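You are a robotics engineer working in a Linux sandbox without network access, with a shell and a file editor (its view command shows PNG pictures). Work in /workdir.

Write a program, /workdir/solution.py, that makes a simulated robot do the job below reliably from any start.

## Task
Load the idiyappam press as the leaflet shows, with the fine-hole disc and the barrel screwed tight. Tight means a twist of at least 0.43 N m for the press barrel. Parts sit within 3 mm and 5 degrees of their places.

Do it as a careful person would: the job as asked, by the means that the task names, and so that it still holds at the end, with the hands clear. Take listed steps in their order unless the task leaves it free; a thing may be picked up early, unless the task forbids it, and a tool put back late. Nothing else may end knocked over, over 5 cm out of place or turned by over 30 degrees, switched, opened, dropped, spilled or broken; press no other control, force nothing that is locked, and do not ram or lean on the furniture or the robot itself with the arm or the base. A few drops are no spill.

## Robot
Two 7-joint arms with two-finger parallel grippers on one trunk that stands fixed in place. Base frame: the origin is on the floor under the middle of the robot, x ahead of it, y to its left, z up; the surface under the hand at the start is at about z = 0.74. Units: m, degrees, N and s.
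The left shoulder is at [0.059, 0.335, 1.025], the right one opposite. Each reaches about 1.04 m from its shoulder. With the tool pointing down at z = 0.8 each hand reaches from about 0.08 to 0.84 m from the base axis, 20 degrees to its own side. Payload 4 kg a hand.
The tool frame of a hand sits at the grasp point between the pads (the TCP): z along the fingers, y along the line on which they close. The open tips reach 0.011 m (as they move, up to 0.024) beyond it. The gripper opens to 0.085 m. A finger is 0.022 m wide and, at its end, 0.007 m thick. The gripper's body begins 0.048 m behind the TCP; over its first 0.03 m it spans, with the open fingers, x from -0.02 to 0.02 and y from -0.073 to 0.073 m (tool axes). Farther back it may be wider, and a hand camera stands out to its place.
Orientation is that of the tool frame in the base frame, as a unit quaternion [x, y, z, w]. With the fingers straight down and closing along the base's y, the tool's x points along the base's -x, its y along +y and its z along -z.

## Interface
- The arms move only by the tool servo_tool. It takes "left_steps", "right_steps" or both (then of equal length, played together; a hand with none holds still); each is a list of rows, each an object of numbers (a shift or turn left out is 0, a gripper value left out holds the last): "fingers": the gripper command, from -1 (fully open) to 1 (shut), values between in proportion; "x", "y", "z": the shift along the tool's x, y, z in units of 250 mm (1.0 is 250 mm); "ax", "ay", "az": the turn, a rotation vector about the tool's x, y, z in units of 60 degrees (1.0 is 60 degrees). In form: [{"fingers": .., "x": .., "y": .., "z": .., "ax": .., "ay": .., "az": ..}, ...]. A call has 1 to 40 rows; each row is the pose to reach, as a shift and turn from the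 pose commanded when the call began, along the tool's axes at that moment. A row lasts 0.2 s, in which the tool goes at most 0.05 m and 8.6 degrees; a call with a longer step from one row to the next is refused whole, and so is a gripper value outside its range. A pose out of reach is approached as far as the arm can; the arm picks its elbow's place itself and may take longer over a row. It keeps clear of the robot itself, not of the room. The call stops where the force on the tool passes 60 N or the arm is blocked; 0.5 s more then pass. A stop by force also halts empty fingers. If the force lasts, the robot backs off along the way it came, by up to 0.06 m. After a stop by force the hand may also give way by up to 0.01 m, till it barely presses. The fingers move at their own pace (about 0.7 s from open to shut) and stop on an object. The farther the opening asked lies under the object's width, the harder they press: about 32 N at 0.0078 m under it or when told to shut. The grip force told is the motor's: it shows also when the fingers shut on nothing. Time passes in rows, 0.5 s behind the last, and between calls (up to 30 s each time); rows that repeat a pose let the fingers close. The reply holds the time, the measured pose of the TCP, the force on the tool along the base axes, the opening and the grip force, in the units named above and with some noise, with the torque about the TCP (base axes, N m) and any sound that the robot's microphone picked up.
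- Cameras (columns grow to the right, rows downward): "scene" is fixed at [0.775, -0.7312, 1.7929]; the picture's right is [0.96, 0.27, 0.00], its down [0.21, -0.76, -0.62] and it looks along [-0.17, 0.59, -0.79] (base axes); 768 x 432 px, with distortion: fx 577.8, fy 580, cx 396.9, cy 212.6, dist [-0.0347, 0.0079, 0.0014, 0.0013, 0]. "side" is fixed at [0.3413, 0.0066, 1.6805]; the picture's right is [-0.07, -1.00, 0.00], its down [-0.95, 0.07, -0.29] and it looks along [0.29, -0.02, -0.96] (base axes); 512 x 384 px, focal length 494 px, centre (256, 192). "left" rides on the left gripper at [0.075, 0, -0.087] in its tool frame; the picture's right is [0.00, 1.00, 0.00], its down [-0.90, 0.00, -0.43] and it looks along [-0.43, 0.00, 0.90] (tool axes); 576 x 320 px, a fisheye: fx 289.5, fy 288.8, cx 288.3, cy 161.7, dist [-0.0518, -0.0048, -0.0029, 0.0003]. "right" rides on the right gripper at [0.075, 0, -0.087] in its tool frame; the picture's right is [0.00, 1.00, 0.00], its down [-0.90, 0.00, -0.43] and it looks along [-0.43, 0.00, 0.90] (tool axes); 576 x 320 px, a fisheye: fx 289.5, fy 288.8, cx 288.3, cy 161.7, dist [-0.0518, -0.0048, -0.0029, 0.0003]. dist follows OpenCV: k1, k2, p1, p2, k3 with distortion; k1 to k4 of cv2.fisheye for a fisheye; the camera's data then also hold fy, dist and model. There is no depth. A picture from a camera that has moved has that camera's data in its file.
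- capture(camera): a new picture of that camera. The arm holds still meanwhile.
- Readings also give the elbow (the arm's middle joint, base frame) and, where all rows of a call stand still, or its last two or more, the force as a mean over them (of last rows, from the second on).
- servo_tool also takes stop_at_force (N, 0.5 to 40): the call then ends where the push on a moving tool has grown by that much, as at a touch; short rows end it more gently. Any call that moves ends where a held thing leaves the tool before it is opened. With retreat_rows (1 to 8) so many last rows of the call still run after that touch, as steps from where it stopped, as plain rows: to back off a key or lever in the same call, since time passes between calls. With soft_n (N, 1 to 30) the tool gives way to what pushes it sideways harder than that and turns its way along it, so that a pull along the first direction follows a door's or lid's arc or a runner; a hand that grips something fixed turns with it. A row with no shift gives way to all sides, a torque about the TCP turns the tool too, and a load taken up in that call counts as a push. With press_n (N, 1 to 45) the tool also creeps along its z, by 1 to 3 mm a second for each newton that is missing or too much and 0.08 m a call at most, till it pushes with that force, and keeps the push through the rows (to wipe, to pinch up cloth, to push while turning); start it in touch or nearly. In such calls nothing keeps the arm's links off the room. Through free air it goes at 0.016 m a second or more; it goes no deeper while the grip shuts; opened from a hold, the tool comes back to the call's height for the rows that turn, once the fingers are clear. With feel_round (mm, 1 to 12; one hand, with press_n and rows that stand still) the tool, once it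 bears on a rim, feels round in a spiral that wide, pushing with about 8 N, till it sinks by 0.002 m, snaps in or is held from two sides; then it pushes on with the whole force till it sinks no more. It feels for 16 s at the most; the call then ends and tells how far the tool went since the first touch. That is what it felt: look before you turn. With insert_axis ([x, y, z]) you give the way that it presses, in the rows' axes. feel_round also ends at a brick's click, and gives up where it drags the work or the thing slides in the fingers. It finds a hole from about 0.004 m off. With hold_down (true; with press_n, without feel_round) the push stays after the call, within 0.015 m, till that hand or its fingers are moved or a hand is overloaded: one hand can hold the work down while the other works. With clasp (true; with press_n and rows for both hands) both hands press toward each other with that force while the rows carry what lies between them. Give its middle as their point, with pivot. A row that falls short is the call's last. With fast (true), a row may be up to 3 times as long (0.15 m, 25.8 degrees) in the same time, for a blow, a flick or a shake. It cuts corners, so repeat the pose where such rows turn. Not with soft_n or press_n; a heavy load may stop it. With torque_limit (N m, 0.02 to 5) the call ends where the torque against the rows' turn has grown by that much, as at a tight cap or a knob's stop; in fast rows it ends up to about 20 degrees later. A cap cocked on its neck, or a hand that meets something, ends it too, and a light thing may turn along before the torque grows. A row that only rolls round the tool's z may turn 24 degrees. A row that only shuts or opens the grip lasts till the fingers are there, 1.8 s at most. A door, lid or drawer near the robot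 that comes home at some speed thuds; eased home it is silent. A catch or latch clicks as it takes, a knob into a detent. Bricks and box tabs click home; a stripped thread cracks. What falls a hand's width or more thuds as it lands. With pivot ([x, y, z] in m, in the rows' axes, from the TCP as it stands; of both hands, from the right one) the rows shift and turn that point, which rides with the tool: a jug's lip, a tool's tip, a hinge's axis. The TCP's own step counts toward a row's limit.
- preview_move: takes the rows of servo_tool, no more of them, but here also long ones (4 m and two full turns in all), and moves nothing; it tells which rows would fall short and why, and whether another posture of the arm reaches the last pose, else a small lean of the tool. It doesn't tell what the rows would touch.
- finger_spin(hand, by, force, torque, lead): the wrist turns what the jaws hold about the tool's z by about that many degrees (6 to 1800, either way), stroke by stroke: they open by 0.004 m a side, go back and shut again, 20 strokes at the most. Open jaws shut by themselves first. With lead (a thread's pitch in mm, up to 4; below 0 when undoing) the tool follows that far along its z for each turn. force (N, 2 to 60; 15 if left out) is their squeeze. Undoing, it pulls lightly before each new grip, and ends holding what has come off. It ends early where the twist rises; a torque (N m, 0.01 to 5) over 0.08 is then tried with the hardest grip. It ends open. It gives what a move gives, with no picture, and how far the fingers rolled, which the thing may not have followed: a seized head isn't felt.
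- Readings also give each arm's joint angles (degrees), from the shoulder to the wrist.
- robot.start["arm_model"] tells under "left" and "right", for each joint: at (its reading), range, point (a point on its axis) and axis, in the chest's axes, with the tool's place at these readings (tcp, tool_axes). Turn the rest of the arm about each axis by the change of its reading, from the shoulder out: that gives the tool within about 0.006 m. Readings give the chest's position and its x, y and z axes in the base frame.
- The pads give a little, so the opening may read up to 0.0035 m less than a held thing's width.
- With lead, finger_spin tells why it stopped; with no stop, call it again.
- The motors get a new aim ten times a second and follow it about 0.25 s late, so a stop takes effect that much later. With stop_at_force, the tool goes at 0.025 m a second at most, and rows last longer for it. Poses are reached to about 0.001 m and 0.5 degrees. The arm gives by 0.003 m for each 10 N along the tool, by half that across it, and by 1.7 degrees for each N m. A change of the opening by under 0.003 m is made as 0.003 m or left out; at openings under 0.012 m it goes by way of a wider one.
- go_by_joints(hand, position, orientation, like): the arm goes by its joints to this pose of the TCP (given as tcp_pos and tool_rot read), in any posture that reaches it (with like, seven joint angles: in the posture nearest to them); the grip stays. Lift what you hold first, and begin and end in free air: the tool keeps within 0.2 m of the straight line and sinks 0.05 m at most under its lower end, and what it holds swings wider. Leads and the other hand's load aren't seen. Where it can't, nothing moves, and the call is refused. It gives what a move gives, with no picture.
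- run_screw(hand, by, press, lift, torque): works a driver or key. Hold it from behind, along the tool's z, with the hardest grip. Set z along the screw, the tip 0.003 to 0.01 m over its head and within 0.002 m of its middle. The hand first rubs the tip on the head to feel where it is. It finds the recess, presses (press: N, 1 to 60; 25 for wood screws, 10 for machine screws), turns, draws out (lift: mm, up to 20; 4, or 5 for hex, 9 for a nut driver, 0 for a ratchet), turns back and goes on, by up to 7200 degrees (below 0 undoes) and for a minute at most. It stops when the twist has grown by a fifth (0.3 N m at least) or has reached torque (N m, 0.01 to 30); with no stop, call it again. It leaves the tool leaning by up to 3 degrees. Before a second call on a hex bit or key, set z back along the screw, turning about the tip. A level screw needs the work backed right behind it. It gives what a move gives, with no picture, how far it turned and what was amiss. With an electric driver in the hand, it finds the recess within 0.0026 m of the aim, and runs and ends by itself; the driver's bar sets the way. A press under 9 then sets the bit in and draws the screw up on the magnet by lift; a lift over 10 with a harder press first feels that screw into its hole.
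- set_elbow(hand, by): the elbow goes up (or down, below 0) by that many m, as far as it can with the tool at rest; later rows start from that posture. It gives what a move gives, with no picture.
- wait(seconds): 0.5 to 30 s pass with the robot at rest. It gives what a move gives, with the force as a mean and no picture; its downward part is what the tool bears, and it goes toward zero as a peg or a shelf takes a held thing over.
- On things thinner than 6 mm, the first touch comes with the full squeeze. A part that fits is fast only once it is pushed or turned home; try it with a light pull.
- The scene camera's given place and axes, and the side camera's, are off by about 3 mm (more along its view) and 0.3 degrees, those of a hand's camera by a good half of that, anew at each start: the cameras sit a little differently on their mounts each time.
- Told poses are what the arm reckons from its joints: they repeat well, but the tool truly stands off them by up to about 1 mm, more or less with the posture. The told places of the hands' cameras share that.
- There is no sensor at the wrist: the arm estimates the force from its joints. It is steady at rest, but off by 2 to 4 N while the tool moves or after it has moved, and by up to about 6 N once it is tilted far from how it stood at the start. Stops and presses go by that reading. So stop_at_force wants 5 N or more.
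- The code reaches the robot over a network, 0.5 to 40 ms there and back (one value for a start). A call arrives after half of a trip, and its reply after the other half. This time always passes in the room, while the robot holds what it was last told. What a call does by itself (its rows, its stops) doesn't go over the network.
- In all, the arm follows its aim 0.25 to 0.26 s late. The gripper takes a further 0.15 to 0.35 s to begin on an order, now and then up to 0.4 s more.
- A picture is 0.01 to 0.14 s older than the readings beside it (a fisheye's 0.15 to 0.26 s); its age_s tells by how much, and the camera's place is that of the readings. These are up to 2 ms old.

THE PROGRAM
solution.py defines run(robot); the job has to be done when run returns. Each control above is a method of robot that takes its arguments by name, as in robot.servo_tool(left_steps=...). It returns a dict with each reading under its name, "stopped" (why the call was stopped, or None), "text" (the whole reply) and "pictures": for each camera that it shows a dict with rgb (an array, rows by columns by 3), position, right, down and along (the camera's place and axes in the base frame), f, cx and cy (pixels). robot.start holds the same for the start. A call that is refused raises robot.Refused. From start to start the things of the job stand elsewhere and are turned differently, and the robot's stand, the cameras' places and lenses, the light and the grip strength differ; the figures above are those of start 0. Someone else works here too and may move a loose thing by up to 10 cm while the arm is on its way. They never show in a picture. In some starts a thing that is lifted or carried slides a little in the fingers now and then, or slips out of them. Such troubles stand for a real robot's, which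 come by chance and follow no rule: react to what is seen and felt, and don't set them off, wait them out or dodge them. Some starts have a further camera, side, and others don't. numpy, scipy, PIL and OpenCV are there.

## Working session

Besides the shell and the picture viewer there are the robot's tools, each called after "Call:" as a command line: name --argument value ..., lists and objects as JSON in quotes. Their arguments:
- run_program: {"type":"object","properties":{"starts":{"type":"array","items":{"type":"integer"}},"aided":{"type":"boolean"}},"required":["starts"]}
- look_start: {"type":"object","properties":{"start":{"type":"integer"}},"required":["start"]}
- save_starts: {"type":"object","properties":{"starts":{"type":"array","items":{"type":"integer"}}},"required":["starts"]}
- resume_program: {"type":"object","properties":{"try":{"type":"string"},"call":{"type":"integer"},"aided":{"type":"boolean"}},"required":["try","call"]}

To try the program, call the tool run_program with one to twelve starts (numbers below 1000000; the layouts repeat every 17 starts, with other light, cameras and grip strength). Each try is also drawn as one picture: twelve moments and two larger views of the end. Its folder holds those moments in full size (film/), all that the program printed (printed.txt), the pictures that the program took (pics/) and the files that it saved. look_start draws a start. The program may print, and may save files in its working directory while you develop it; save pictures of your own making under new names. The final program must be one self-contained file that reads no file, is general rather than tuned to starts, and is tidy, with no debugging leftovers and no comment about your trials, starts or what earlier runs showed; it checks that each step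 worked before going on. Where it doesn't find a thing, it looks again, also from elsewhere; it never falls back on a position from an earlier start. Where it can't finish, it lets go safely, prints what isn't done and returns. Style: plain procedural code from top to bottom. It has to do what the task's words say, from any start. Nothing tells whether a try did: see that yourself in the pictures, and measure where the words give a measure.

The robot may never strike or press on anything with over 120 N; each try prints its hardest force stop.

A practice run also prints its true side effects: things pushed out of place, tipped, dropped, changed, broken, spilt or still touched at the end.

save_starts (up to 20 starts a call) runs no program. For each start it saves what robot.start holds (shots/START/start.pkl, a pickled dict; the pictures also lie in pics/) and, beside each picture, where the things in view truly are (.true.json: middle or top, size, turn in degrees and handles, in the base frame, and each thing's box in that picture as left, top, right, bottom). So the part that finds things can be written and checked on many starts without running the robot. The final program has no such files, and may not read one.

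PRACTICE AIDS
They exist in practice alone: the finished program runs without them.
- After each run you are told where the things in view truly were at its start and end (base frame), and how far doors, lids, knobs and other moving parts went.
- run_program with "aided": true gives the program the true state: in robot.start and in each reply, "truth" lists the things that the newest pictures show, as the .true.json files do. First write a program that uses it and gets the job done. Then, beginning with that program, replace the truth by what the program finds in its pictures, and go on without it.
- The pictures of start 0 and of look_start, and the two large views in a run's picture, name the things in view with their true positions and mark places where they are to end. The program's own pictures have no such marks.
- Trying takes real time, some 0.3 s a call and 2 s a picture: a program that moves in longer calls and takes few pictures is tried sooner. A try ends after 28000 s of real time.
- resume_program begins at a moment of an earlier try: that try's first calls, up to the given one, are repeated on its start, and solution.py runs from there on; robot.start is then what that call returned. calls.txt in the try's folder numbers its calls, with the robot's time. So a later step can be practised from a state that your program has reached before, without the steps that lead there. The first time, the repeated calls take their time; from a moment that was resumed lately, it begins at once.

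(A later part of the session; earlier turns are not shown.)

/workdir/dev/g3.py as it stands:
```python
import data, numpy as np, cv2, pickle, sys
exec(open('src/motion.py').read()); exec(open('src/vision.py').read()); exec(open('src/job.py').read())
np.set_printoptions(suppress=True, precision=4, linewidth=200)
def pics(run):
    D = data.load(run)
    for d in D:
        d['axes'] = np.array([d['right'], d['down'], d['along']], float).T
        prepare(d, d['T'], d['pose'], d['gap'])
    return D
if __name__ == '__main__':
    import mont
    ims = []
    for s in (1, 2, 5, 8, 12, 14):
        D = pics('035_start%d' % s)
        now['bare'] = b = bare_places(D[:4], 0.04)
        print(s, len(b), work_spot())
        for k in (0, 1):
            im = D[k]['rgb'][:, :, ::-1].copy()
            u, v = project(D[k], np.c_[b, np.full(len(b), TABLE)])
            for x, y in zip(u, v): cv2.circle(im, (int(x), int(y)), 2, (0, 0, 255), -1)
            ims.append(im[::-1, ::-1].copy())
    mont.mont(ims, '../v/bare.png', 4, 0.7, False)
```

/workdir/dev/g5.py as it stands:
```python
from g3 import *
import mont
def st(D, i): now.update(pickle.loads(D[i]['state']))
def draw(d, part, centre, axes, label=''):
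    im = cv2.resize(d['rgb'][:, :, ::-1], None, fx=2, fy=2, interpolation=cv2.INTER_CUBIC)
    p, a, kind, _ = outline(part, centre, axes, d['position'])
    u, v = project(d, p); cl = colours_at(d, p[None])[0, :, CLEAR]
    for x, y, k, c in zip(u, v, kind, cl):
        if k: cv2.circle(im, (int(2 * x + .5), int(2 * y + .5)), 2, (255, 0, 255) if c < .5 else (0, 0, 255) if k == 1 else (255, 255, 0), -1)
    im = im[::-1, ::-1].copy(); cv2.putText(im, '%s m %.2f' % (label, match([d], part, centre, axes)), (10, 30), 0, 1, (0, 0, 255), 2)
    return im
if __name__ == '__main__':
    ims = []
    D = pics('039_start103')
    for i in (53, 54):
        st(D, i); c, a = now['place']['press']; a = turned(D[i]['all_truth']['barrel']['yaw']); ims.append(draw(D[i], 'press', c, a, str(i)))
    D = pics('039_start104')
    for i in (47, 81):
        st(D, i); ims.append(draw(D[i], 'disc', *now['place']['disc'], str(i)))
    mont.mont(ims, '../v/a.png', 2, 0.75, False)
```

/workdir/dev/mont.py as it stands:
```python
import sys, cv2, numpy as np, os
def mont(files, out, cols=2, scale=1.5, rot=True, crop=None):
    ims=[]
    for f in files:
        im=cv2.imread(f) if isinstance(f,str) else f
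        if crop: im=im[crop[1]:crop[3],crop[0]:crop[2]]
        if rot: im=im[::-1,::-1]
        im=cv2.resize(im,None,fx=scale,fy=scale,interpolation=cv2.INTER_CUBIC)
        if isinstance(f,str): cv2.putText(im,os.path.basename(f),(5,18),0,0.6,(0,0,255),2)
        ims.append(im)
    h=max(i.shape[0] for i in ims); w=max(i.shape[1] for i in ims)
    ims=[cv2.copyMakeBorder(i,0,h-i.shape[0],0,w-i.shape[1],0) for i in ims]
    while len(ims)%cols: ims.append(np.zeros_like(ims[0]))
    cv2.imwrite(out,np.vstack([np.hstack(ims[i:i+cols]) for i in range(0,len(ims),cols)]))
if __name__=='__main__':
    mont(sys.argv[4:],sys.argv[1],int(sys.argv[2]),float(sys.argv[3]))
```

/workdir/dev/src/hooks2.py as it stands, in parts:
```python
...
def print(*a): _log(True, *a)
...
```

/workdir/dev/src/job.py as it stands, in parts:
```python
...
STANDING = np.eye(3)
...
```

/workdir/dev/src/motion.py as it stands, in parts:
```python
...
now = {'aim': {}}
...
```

```bash
cd /workdir/dev; cat > g7.py <<'E'
from g5 import *
ims = []
for run, i in (('040_start100', 53), ('040_start108', 51)):
    D = pics(run); st(D, i); ims.append(draw(D[i], 'dough', np.array(D[i]['all_truth']['dough']['centre']), STANDING, run))
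for run, tag in (('040_start106', 'hunt'), ('040_start108', 'pick<exp'), ('040_start110', 'hunt<pick'), ('040_start110', 'view<find')):
    D = pics(run); idx = [i for i, d in enumerate(D) if d['tag'].startswith(tag) and d['hand'] == 'right']; i = idx[1] if run.endswith('106') else idx[-1]; st(D, i)
    print(run, i, D[i]['all_truth']['dough'], now['place']['dough'][0])
    ims.append(draw(D[i], 'dough', *now['place']['dough'], run + ' %d' % i))
mont.mont(ims, '../v/a.png', 3, 0.5, False)
E
python g7.py; grep -E "SEEN.*dough" ../runs/040_start108/full.txt | tail -5 | cut -c1-150; grep -E "SEEN.*dough" ../runs/040_start106/full.txt | tail -5 | cut -c1-150;  grep -v '^PIC' ../runs/040_start109/full.txt | awk '/ 212.4 call/{n=75} n>0{print; n--}' | sed -E 's/ +/ /g; s/Mz.*\] (\{|$)/ /; s/err \[[^]]*\] \[[^]]*\]//' | cut -c1-170 | grep -v "travel<hunt" | awk '!/set_dough_gap/ || (NR%8==0)'
```

```text
040_start106 52 {'name': 'dough roll', 'centre': [0.46, -0.324, 0.759], 'size': [0.038, 0.038, 0.052], 'yaw': 76.0, 'tilt': 94, 'foot_top_z': [0.732, 0.786]} [ 0.5353 -0.1614  0.769 ]
040_start108 99 {'name': 'dough roll', 'centre': [0.58, -0.175, 0.759], 'size': [0.038, 0.038, 0.052], 'yaw': 169.0, 'tilt': 94, 'foot_top_z': [0.735, 0.782]} [ 0.5803 -0.1718  0.7726]
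040_start110 60 {'name': 'dough roll', 'centre': [0.413, -0.233, 0.769], 'size': [0.038, 0.038, 0.052], 'yaw': 112.0, 'tilt': 148, 'foot_top_z': [0.733, 0.805]} [ 0.41  -0.24   0.766]
040_start110 61 {'name': 'dough roll', 'centre': [0.413, -0.233, 0.769], 'size': [0.038, 0.038, 0.052], 'yaw': 112.0, 'tilt': 148, 'foot_top_z': [0.733, 0.805]} [ 0.4124 -0.2327  0.7659]
SEEN 98 dough 0.015 [ 0.5803 -0.1718  0.7726] err [ 0.3  3.2 13.6] foot err [  6.7 -22. ] yaw err 0.0 tilt 90.0/94 m 0.75 find<pick<experiment
UNSEEN 99 dough 0.008 [ 0.5803 -0.1718  0.7726] err [ 0.3  3.2 13.6] foot err [  6.7 -22. ] yaw err 0.0 tilt 90.0/94 m 0.55 pick<experiment
UNSEEN 101 dough 0.14 [ 0.5803 -0.1718  0.7726] err [ 0.3  3.2 13.6] foot err [  6.7 -22. ] yaw err 0.0 tilt 90.0/94 m 0.40 hunt<pick<experiment
UNSEEN 102 dough 0.2 [ 0.5803 -0.1718  0.7726] err [ 0.3  3.2 13.6] foot err [  6.7 -22. ] yaw err 0.0 tilt 90.0/94 m 0.36 hunt<pick<experiment
SEEN 103 dough 0.3 [ 0.5797 -0.176   0.7638] err [-0.3 -1.   4.8] foot err [  5.2 -26.4] yaw err 0.0 tilt 90.0/94 m 0.71 hunt<pick<experiment
UNSEEN 52 dough 0.14 [ 0.5353 -0.1614  0.769 ] err [ 75.3 162.6  10. ] foot err [ 75.3 162.6] yaw err -0.0 tilt 0.0/94 m -0.05 hunt<experiment
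UNSEEN 53 dough 0.2 [ 0.5353 -0.1614  0.769 ] err [ 75.3 162.6  10. ] foot err [ 75.3 162.6] yaw err -0.0 tilt 0.0/94 m -0.00 hunt<experiment
UNSEEN 54 dough 0.3 [ 0.5353 -0.1614  0.769 ] err [ 75.3 162.6  10. ] foot err [ 75.3 162.6] yaw err -0.0 tilt 0.0/94 m 0.00 hunt<experiment
UNSEEN 55 dough 0.4 [ 0.5353 -0.1614  0.769 ] err [ 75.3 162.6  10. ] foot err [ 75.3 162.6] yaw err -0.0 tilt 0.0/94 m -0.04 hunt<experiment
UNSEEN 56 dough 0.4 [ 0.5353 -0.1614  0.769 ] err [ 75.3 162.6  10. ] foot err [ 75.3 162.6] yaw err -0.0 tilt 0.0/94 m -0.02 hunt<experiment
 212.4 call 183 hunt right dough from experiment
SEEN 50 dough 0.14 [ 0.5306 -0.166 0.7661] err [-2.4 -1. 3.1] foot err [ -9.2 -26.1] yaw err 0.0 tilt 90.0/94 m 0.92 hunt<experiment
seen [ 0.5306 -0.166 0.7661] 90
 222.1 R travel<view<find<pick [ 0.5037 -0.1038 1. ] [-105.3 0. 0. ]  gap 0.0499 0.1 F [1.2, 0.9, 1.2]  
 223.6 R travel<view<find<pick [ 0.5214 -0.1998 0.885 ] [-105.3 0. 0. ]  gap 0.0451 0.0 F [0.6, 0.0, 1.2]  
SEEN 51 dough 0.015 [ 0.533 -0.1633 0.774 ] err [ 0. 1.7 11. ] foot err [ -8. -23.] yaw err -0.0 tilt 90.0/94 m 0.99 find<pick<experiment
 224.8 R travel<pick<experiment [ 0.5349 -0.1576 0.885 ] [-108.1 0. 0. ]  gap 0.0451 0.0 F [0.3, -1.3, 1.6]  
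 225.9 R travel<pick<experiment [ 0.5349 -0.1576 0.8252] [-108.1 0. 0. ]  gap 0.0451 0.1 F [0.5, -0.4, -0.1]  
SEEN 52 dough 0.008 [ 0.5328 -0.1638 0.7659] err [-0.2 1.2 2.9] foot err [ -7.7 -23.7] yaw err 0.0 tilt 90.0/94 m 0.94 pick<experiment
 226.9 R pick<experiment [ 0.5345 -0.158 0.8141] [-106.7 0. 0. ]  gap 0.0451 0.0 F [0.6, 0.6, 0.3]  
 235.9 R fingers<set_dough_gap<slide_on_dough<close_on [ 0.5345 -0.158 0.8141] [-106.7 0. 0. ]  gap 0.0339 0.1 F [0.5, 0.6, 0.3]  
 248.1 R fingers<set_dough_gap<slide_on_dough<close_on [ 0.5345 -0.158 0.8141] [-106.7 0. 0. ]  gap 0.0339 0.0 F [0.6, 0.6, 0.4]  
 260.4 R fingers<set_dough_gap<slide_on_dough<close_on [ 0.5345 -0.158 0.8141] [-106.7 0. 0. ]  gap 0.0352 0.0 F [0.6, 0.6, 0.4]  
 272.2 R fingers<set_dough_gap<slide_on_dough<close_on [ 0.5345 -0.158 0.8141] [-106.7 0. 0. ]  gap 0.0352 0.0 F [0.6, 0.6, 0.4]  
 274.6 R slide_on_dough<close_on<pick<experiment [ 0.5345 -0.158 0.8094] [-106.7 0. 0. ]  gap 0.0352 0.0 F [0.9, 0.9, 1.1]  
 275.9 R slide_on_dough<close_on<pick<experiment [ 0.5345 -0.158 0.8046] [-106.7 0. 0. ]  gap 0.0352 0.0 F [1.2, 0.2, 1.0]  
 277.2 R slide_on_dough<close_on<pick<experiment [ 0.5345 -0.158 0.7998] [-106.7 0. 0. ]  gap 0.0352 0.2 F [0.9, -0.8, 1.7]  
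 278.5 R slide_on_dough<close_on<pick<experiment [ 0.5345 -0.158 0.795 ] [-106.7 0. 0. ]  gap 0.0352 0.0 F [1.0, -0.9, 1.9]  
 279.8 R slide_on_dough<close_on<pick<experiment [ 0.5345 -0.158 0.7902] [-106.7 0. 0. ]  gap 0.0352 0.7 F [0.3, -1.4, 2.1]  
 281.1 R slide_on_dough<close_on<pick<experiment [ 0.5345 -0.158 0.7854] [-106.7 0. 0. ]  gap 0.036 1.8 F [1.4, -1.0, 4.3]  
 282.4 R slide_on_dough<close_on<pick<experiment [ 0.5345 -0.158 0.7806] [-106.7 0. 0. ]  gap 0.0355 1.2 F [0.9, -0.6, 2.7]  
 283.7 R slide_on_dough<close_on<pick<experiment [ 0.5345 -0.158 0.7758] [-106.7 0. 0. ]  gap 0.0355 1.0 F [1.2, -0.4, 2.4]  
 285.0 R slide_on_dough<close_on<pick<experiment [ 0.5345 -0.158 0.771 ] [-106.7 0. 0. ]  gap 0.0355 1.9 F [0.5, 0.1, 6.1]  
HELD 53 dough True [ 0.5328 -0.1655 0.7632] err [-0.2 -0.5 0.2] foot err [ -7.7 -25.4] yaw err 0.0 tilt 88.0/94 m 0.96 off [-7.4 0.3 10.8]
 285.0 call 237 stand_up right dough from pick<experiment
 287.6 R stand_up<pick<experiment [ 0.5345 -0.158 0.9 ] [-106.7 0. 0. ]  gap 0.0355 1.0 F [1.2, 0.4, -0.2]  
 299.4 R stand_up<pick<experiment [ 0.41 -0.22 0.83] [-100. 13. 73.9]  gap 0.0352 0.0 F [1.1, 0.8, 1.9]  
LOST 54 dough gap 0.0352 {'centre': [0.458, -0.238, 0.759], 'tilt': 94}
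 301.2 R fingers<stand_up<pick<experiment [ 0.41 -0.22 0.83] [-100. 13. 73.9]  gap 0.0552 0.0 F [1.1, 0.8, 1.9]  
 304.0 R stand_up<pick<experiment [ 0.397 -0.2939 0.842 ] [-100. 13. 73.9]  gap 0.0552 0.1 F [1.7, 1.4, 1.3]  
 305.3 R stand_up<pick<experiment [ 0.397 -0.2939 0.95 ] [-100. 13. 73.9]  gap 0.0552 0.0 F [1.7, 0.5, 0.4]  
 313.8 call 245 hunt right dough from pick<experiment
UNSEEN 56 dough 0.14 [ 0.41 -0.22 0.766] err [-48. 18. 7.] foot err [-48. 18.] yaw err -0.0 tilt 0.0/94 m -0.03 hunt<pick<experiment
UNSEEN 57 dough 0.2 [ 0.41 -0.22 0.766] err [-48. 18. 7.] foot err [-48. 18.] yaw err -0.0 tilt 0.0/94 m -0.02 hunt<pick<experiment
UNSEEN 58 dough 0.3 [ 0.41 -0.22 0.766] err [-48. 18. 7.] foot err [-48. 18.] yaw err -0.0 tilt 0.0/94 m -0.01 hunt<pick<experiment
UNSEEN 59 dough 0.4 [ 0.41 -0.22 0.766] err [-48. 18. 7.] foot err [-48. 18.] yaw err -0.0 tilt 0.0/94 m -0.02 hunt<pick<experiment
SEEN 60 dough 0.4 [ 0.4576 -0.2403 0.762 ] err [-0.4 -2.3 3. ] foot err [ 5.3 -27.7] yaw err 0.0 tilt 90.0/94 m 0.70 hunt<pick<experiment
 336.7 R travel<view<find<pick [ 0.45 -0.34 1.08] [-77.4 0. 0. ]  gap 0.0552 0.1 F [0.8, -0.3, 1.5]  
 338.6 R travel<view<find<pick [ 0.4653 -0.2745 0.885 ] [-77.4 0. 0. ]  gap 0.0451 0.0 F [1.0, 0.2, 1.8]  
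```

View /workdir/v/a.png

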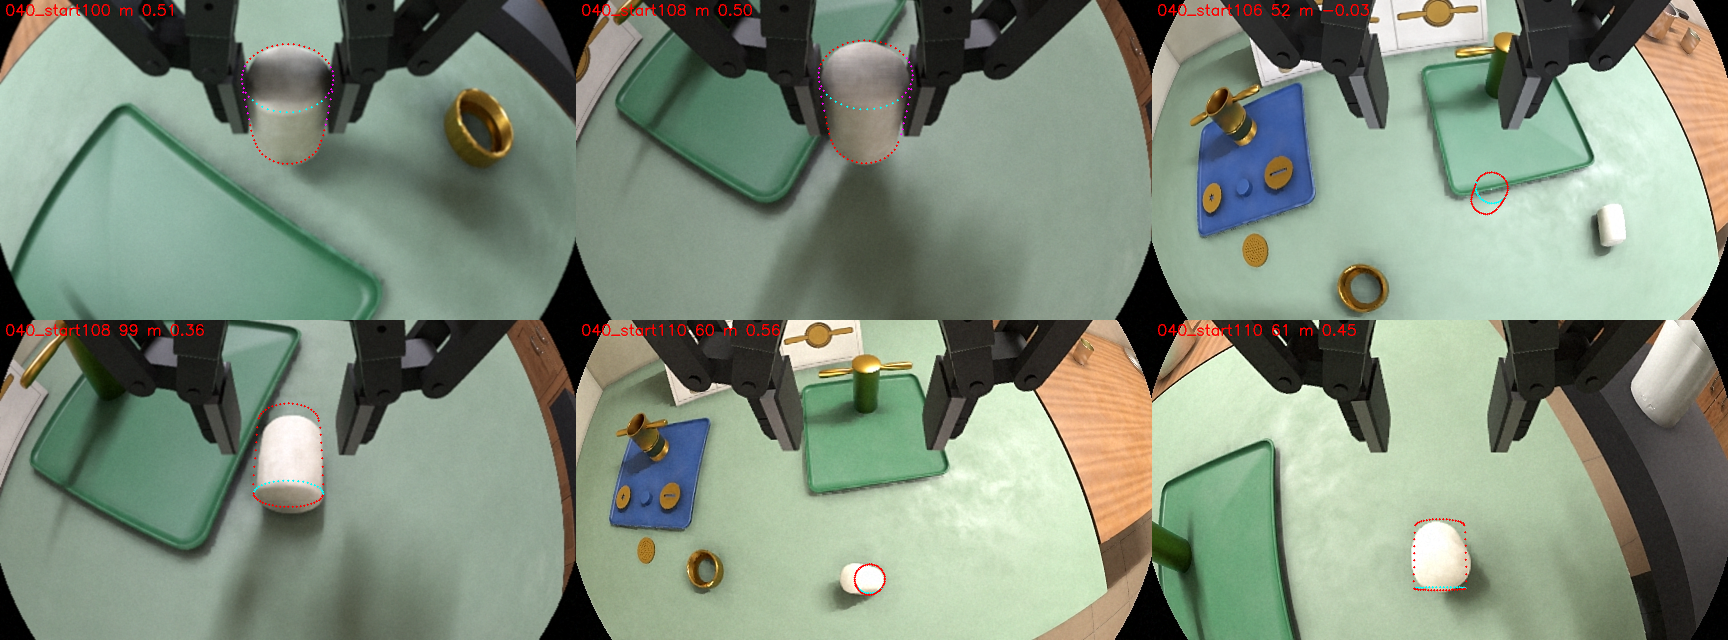

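```bash
cd /workdir/dev && wc -l src/*.py && cat src/motion.py
```

```text
   183 src/aided1.py
   179 src/aided2.py
    24 src/exp.py
    49 src/hooks.py
   105 src/hooks2.py
   824 src/job.py
   621 src/job_035.py
   135 src/motion.py
   193 src/vision.py
   191 src/vision_038.py
  2504 total
import numpy as np
import cv2
from scipy.spatial.transform import Rotation

DOWN = np.diag([-1.0, 1.0, -1.0])
SHOULDER = {'left': np.array([0.059, 0.335, 1.025]), 'right': np.array([0.059, -0.335, 1.025])}
SIDE = {'left': 1, 'right': -1}
WRIST_TO_TCP = 0.3095
REACH = 0.722
OPEN = 0.085
now = {'aim': {}}


def heading(degrees):
    return np.array([np.cos(np.radians(degrees)), np.sin(np.radians(degrees))])


def bearing(v):
    return np.degrees(np.arctan2(v[1], v[0]))


def nearest(angle, wanted, period=360.0):
    return wanted + (angle - wanted + period / 2) % period - period / 2


def pose_of(xy, z, yaw, lean=(0.0, 0.0)):
    return np.array([xy[0], xy[1], z, yaw, lean[0], lean[1]], float)


def axes_of(pose):
    lean = Rotation.from_rotvec([pose[5], -pose[4], 0.0], degrees=True)
    return (lean * Rotation.from_euler('z', pose[3], degrees=True)).as_matrix() @ DOWN


def reading(hand, name):
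    return np.array(now['reply'][hand + '_' + name], float)


def measured(hand):
    axes = Rotation.from_quat(reading(hand, 'tool_rot')).as_matrix()
    out = axes[:2, 2]
    lean = np.degrees(np.arctan2(np.linalg.norm(out), -axes[2, 2])) * out / (np.linalg.norm(out) + 1e-12)
    flat = axes_of(pose_of((0, 0), 0, 0, lean)) @ DOWN
    yaw = bearing((flat.T @ axes @ DOWN)[:2, 0])
    place = reading(hand, 'tcp_pos')
    return pose_of(place, place[2], nearest(yaw, now['aim'][hand][3]), lean)


def tip_length(gap):
    return np.sqrt(0.057 ** 2 - (gap / 2 - 0.0055) ** 2) - 0.0324


def in_reach(hand, pose, way=None):
    pose = pose.copy()
    out = pose[:2] - SHOULDER[hand][:2]
    way = out / np.linalg.norm(out) if way is None else way * np.sign(way @ out)
    for _ in range(70):
        if np.linalg.norm(pose[:3] - WRIST_TO_TCP * axes_of(pose)[:, 2] - SHOULDER[hand]) < REACH:
            break
        pose[4:] += 0.5 * way
    return pose


def play(hand, poses, gap=None, **options):
    start = now['aim'][hand]
    back = axes_of(start).T
    rows = []
    for pose in poses:
        if np.allclose(pose[4:], start[4:]):
            turn = np.array([0.0, 0.0, start[3] - pose[3]])
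        else:
            turn = Rotation.from_matrix(back @ axes_of(pose)).as_rotvec(degrees=True)
        values = np.r_[back @ (pose[:3] - start[:3]) / 0.25, turn / 60]
        rows.append(dict(zip(('x', 'y', 'z', 'ax', 'ay', 'az'), values.tolist())))
        if gap is not None:
            rows[-1]['fingers'] = float(np.clip(1 - 2 * gap / OPEN, -1, 1))
    now['reply'] = now['robot'].servo_tool(**{hand + '_steps': rows}, **options)
    now['aim'][hand] = poses[-1].copy()
    if now['reply']['stopped']:
        now['aim'][hand] = measured(hand)
    return not now['reply']['stopped']


def glide(hand, goal, speed=0.2, gap=None, spin=40.0, **options):
    start = now['aim'][hand].copy()
    change = goal - start
    if not np.allclose(change[[0, 1, 2, 4, 5]], 0):
        spin = min(spin, 40.0)
    seconds = max(np.linalg.norm(change[:3]) / speed, (abs(change[3]) + np.linalg.norm(change[4:])) / spin)
    count = max(1, int(np.ceil(seconds / 0.2)))
    poses = [start + change * (i + 1) / count for i in range(count)] + [goal]
    most = 40 if np.allclose(change[4:], 0) else 20
    for first in range(0, len(poses), most):
        if not play(hand, poses[first:first + most], gap, **options):
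            return False
    return True


def move(hand, goal, speed=0.2, gap=None, **options):
    for _ in range(3):
        if not glide(hand, goal, speed, gap, **options):
            return False
        actual = measured(hand)
        if np.linalg.norm((actual - goal)[:3]) < 0.0016 and np.abs(actual - goal)[3:].max() < 1.2:
            return True
        now['aim'][hand] = actual
    return np.linalg.norm((actual - goal)[:3]) < 0.004


def shifted(hand, dz=0.0, dyaw=0.0):
    return now['aim'][hand] + [0, 0, dz, dyaw, 0, 0]


def fingers(hand, gap):
    play(hand, [now['aim'][hand]] * 3, gap)
    return float(reading(hand, 'finger_gap'))


def rest(seconds=0.5):
    now['reply'] = now['robot'].wait(seconds=seconds)


def tuck_elbow(hand):
    """Bring the elbow back up where turning the wrist has swung it out."""
    out = now['aim'][hand][:2] - SHOULDER[hand][:2]
    if (reading(hand, 'elbow') - SHOULDER[hand])[:2] @ heading(bearing(out) + 90 * SIDE[hand]) > 0.08:
        now['reply'] = now['robot'].set_elbow(hand=hand, by=0.3)


def take_posture(hand, pose, like=(-13, 31, -49, 82, 23, 79, 143)):
    now['reply'] = now['robot'].go_by_joints(
        hand=hand, position=pose[:3].tolist(), like=list(like),
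        orientation=Rotation.from_matrix(axes_of(pose)).as_quat().tolist())
    now['aim'][hand] = pose.copy()
    now['aim'][hand] = measured(hand)
```

```bash
cd /workdir/dev && cat src/vision.py
```

```text
TABLE = 0.74
UP = np.array([0.0, 0.0, 1.0])
SHAPE = {
    'ring': dict(height=0.022, top=(0.0283, 0.0108), side=0.0284, foot=(0.0283, -0.0096), bore=0.0254),
    'disc': dict(height=0.002, top=(0.0246, 0.001), side=0.0245, foot=(0.0242, -0.001)),
    'barrel': dict(height=0.095, top=(0.0256, 0.0475), side=0.025, foot=(0.0252, -0.045), bore=0.0225, handle=0.034),
    'dough': dict(height=0.052, top=(0.0178, 0.024), side=0.0182, foot=(0.0178, -0.022)),
    'plunger': dict(height=0.102, top=(0.0214, 0.051), side=0.0207, foot=(0.0205, -0.0503), handle=0.0399),
}
SHAPE['press'] = dict(SHAPE['barrel'], foot=(0.0283, -0.054))
HIDDEN, SHARP, FAINT = 0, 1, 2
GOLD, WHITE, LIGHT, CLEAR = 0, 1, 2, 3


def unit(v):
    return v / (np.linalg.norm(v, axis=-1, keepdims=True) + 1e-12)


def turned(yaw):
    return Rotation.from_rotvec(np.multiply.outer(yaw, UP), degrees=True).as_matrix()


def circle(radius, z, count):
    angle = np.arange(count) * 2 * np.pi / count
    return np.stack([radius * np.cos(angle), radius * np.sin(angle), z + 0 * angle], -1)


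def project(picture, points):
    x, y, z = np.moveaxis((points - picture['position']) @ picture['axes'], -1, 0)
    radius = np.hypot(x, y) + 1e-12
    angle = np.arctan2(radius, z)
    scale = angle * np.polyval(np.r_[picture['dist'][::-1], 1.0], angle ** 2) / radius
    return picture['f'] * x * scale + picture['cx'] - 0.5, picture['fy'] * y * scale + picture['cy'] - 0.5


def colours_at(picture, points):
    u, v = (w.reshape(-1, w.shape[-1]).astype(np.float32) for w in project(picture, points))
    rows = [cv2.remap(picture['colours'], u[i:i + 30000], v[i:i + 30000], cv2.INTER_LINEAR,
                      borderMode=cv2.BORDER_REPLICATE) for i in range(0, len(u), 30000)]
    return np.concatenate(rows).reshape(points.shape[:-1] + (4,))


def prepare(picture, table_colour, tool, gap):
    log = np.log(cv2.GaussianBlur(picture['rgb'] * (128 / table_colour), (0, 0), 0.7) + 15)
    red, green, blue = np.moveaxis(log, -1, 0)
    clear = np.zeros(red.shape, np.uint8)
    cv2.circle(clear, (int(picture['cx']), int(picture['cy'])), 280, 1, -1)
    clear[:2] = clear[-2:] = 0
    tip = tip_length(gap)
    for side in (-1, 1):
        for x, y, z in (((-0.011, 0.011), (0.0, 0.009), (-0.05, 0.0)), ((-0.018, 0.018), (0.002, 0.04), (-0.09, -0.047))):
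            box = np.array([[a, side * (gap / 2 + b), tip + c] for a in x for b in y for c in z])
            corners = np.stack(project(picture, tool[:3] + box @ axes_of(tool).T), -1)
            cv2.fillConvexPoly(clear, cv2.convexHull(corners.round().astype(np.int32)), 0)
    white = 2 * (red + blue) - 4 * green - 2 * np.maximum(np.abs(red - blue) - 0.2, 0)
    glare = np.clip((cv2.GaussianBlur(picture['rgb'][..., :2].min(-1).astype(float), (0, 0), 0.7) - 225) / 20, 0, 1)
    gold = red - blue + glare * np.maximum(0.7 - red + blue, 0)
    picture['colours'] = np.dstack([gold, np.maximum(white, -0.5), log.mean(-1), clear]).astype(np.float32)
    return picture


def end_edge(radius, z, side, eye):
    radial = circle(1.0, 0.0, 48)
    faces_seen = (eye @ radial.T > radius) * 1 + (side * (eye[..., 2:] - z) > 0)
    return [radius * radial + z * UP, np.cross(UP, radial), radial + side * UP, faces_seen]


def side_edges(radius, low, high, eye, count, kind):
    distance = np.hypot(eye[..., :1], eye[..., 1:2])
    spread = np.arccos(np.minimum(1, radius / distance)) * np.repeat([-1, 1], count)
    angle = np.arctan2(eye[..., 1:2], eye[..., :1]) + spread
    radial = np.stack([np.cos(angle), np.sin(angle), 0 * angle], -1)
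    heights = np.tile(np.linspace(low, high, count + 2)[1:-1], 2)
    return [radius * radial + heights[:, None] * UP, UP, radial, np.where(spread != 0, kind, HIDDEN)]


def outline(part, centre, axes, eye, handles=True):
    shape = SHAPE[part]
    local_eye = np.einsum('...j,...jk->...k', eye - centre, axes)
    mirror = 'handle' in shape
    top, foot = end_edge(*shape['top'], 1, local_eye), end_edge(*shape['foot'], -1, local_eye)
    if mirror:
        top[3] = np.minimum(top[3], SHARP)
    if part == 'plunger':
        foot[3] = np.where(foot[3], FAINT, HIDDEN)
    edges = [top, foot, side_edges(shape['side'], shape['foot'][1], shape['top'][1], local_eye,
                                   int(shape['height'] / 0.0061), FAINT if mirror else SHARP)]
    if 'bore' in shape:
        edges.append(end_edge(shape['bore'], shape['top'][1], 1, local_eye)[:3] + [np.full(48, FAINT)])
    if mirror and handles:
        for side in (-1, 1):
            frame, root = np.array([[0.0, side, 0], [0, 0, 1], [side, 0, 0]]), shape['handle'] * UP
            points, tangent, outward, kind = side_edges(0.0059, 0.04, 0.069, (local_eye - root) @ frame.T, 10, SHARP)
            edges.append([points @ frame + root, tangent @ frame, outward @ frame, kind])
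    sizes = [local_eye.shape[:-1] + edge[3].shape[-1:] for edge in edges]
    points, tangent, outward = (np.concatenate([np.broadcast_to(edge[i], size + (3,)) for edge, size in zip(edges, sizes)], -2)
                                @ np.swapaxes(axes, -1, -2) for i in range(3))
    kind = np.concatenate([np.broadcast_to(edge[3], size) for edge, size in zip(edges, sizes)], -1)
    points = points + centre[..., None, :]
    across = unit(np.cross(tangent, points - eye))
    across *= np.sign(np.sum(across * outward, -1, keepdims=True))
    return points, across, kind, np.linalg.norm(points - eye, axis=-1)


def tint(part):
    return WHITE if part == 'dough' else GOLD


def match(pictures, part, centres, axes, handles=True):
    total, seen = 0.0, 0.0
    for picture in pictures:
        points, across, kind, distance = outline(part, centres, axes, picture['position'], handles)
        step = across * np.maximum(2.2 * distance / picture['f'], 0.0025 if part == 'dough' else 0.001)[..., None]
        inside, outside = colours_at(picture, points - step), colours_at(picture, points + step)
        share = (kind == SHARP) * (outside[..., CLEAR] > 0.5) / np.sum(kind == SHARP, -1, keepdims=True)
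        contrast = np.clip((inside - outside)[..., tint(part)] / 0.4, -0.5, 1)
        total = total + np.sum(share * contrast, -1) * face_fits(picture, part, centres, axes)
        seen = seen + np.sum(share, -1)
    return total / np.maximum(seen, min(1.5, 0.7 * len(pictures)))


def face_fits(picture, part, centres, axes):
    if 'handle' not in SHAPE[part] or np.min(axes[..., 2, 2]) < 0.7:
        return 1.0
    radius, z = SHAPE[part]['top']
    middle, rim = (np.median(colours_at(picture, centres[..., None, :] + circle(r, z, 12) @ np.swapaxes(axes, -1, -2))[..., LIGHT], -1)
                   for r in (0.4 * radius, 0.94 * radius))
    hollow = np.clip((rim - middle - 0.1) / 0.3, 0, 1)
    return 1 - 0.4 * (hollow if part == 'plunger' else 1 - hollow)


def fine_holes(picture, centre, axes):
    points = np.array([circle(radius, 0.001, 120) for radius in np.linspace(0.008, 0.017, 19)])
    values = colours_at(picture, centre + points @ axes.T)
    dots = cv2.morphologyEx(values[..., LIGHT].copy(), cv2.MORPH_BLACKHAT, np.ones((9, 13), np.uint8)) * values[..., CLEAR]
    distance = np.linalg.norm(centre - picture['position'])
    return np.sort(dots.reshape(19, 8, 15).max((0, 2)))[2] * (distance / 0.2) ** 2


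def search(pictures, part, stances, around, reach, step=0.003):
    offsets = np.stack(np.meshgrid(*[np.arange(-reach, reach, step)] * 2), -1).reshape(-1, 2)
    places = around[:2] + offsets[np.linalg.norm(offsets, axis=1) < reach]
    places = places[(places[:, 0] > 0.3) & (places[:, 0] < 0.88)]
    radius, top = SHAPE[part]['top']
    spins = turned(np.arange(0, 180, 3) if 'handle' in SHAPE[part] else np.zeros(1))
    found = []
    for z, axes in stances:
        grid = np.c_[places, np.full(len(places), z)]
        rim = grid[:, None] + circle(0.9 * radius, top - 0.001, 12) @ axes.T
        likely = np.zeros(len(grid), bool)
        for picture in pictures:
            values = colours_at(picture, rim)
            likely |= np.sum((values[..., tint(part)] > 0.3) & (values[..., CLEAR] > 0.5), 1) >= 7
        grid = grid[likely]
        score = match(pictures, part, grid, axes, handles=False) if len(grid) else np.zeros(1)
        for _ in range(6):
            if score.max() < 0.3:
                break
            centre = grid[score.argmax()]
            score[np.linalg.norm(grid - centre, axis=1) < 0.012] = 0
            scores = match(pictures, part, np.tile(centre, (len(spins), 1)), axes @ spins)
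            found.append((scores.max(), centre, axes @ spins[scores.argmax()]))
    return sorted(found, key=lambda item: -item[0])


def slack(shift, turn=(0, 0, 0), frame=np.eye(3)):
    return np.kron(np.eye(2), frame) * np.r_[shift, turn]


def fit(pictures, part, centre, axes, freedom, widths=(5, 4, 3, 2, 1.5, 1.2, 1.2)):
    offsets = np.arange(-12, 12.1, 0.5)
    places = (offsets[1:] + offsets[:-1]) / 2
    start_centre, start_axes, amounts = centre, axes, np.zeros(6)
    for width in np.maximum(widths, 4 if part == 'dough' else 0):
        stiffness, pull = np.eye(6), -amounts
        for picture in pictures:
            points, across, kind, distance = outline(part, centre, axes, picture['position'])
            pixel = distance[:, None] / picture['f']
            values = colours_at(picture, points[:, None] + (across * pixel)[:, None] * offsets[:, None])
            steps = 2 * (values[:, :-1] - values[:, 1:])
            colour = np.where(kind[:, None] == SHARP, np.maximum(steps[..., tint(part)], 0), 0.5 * steps[..., tint(part)])
            near = (colour ** 2 + 0.5 * steps[..., LIGHT] ** 2) * np.exp(-0.5 * (places / width) ** 2)
            found = near @ places / (near.sum(1) + 1e-9)
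            weight = near.max(1) / (near.max(1) + 0.08 ** 2) / (1 + (2 * found / width) ** 2)
            weight *= np.choose(kind, [0, 1, 0.5]) * values[:, len(offsets) // 2, CLEAR]
            lever = np.hstack([across, np.radians(np.cross(points - centre, across))]) / pixel @ freedom
            stiffness = stiffness + (lever.T * weight) @ lever
            pull = pull + (lever.T * weight) @ found
        amounts = amounts + np.linalg.solve(stiffness, pull)
        centre = start_centre + freedom[:3] @ amounts
        axes = Rotation.from_rotvec(freedom[3:] @ amounts, degrees=True).as_matrix() @ start_axes
    return centre, axes
```

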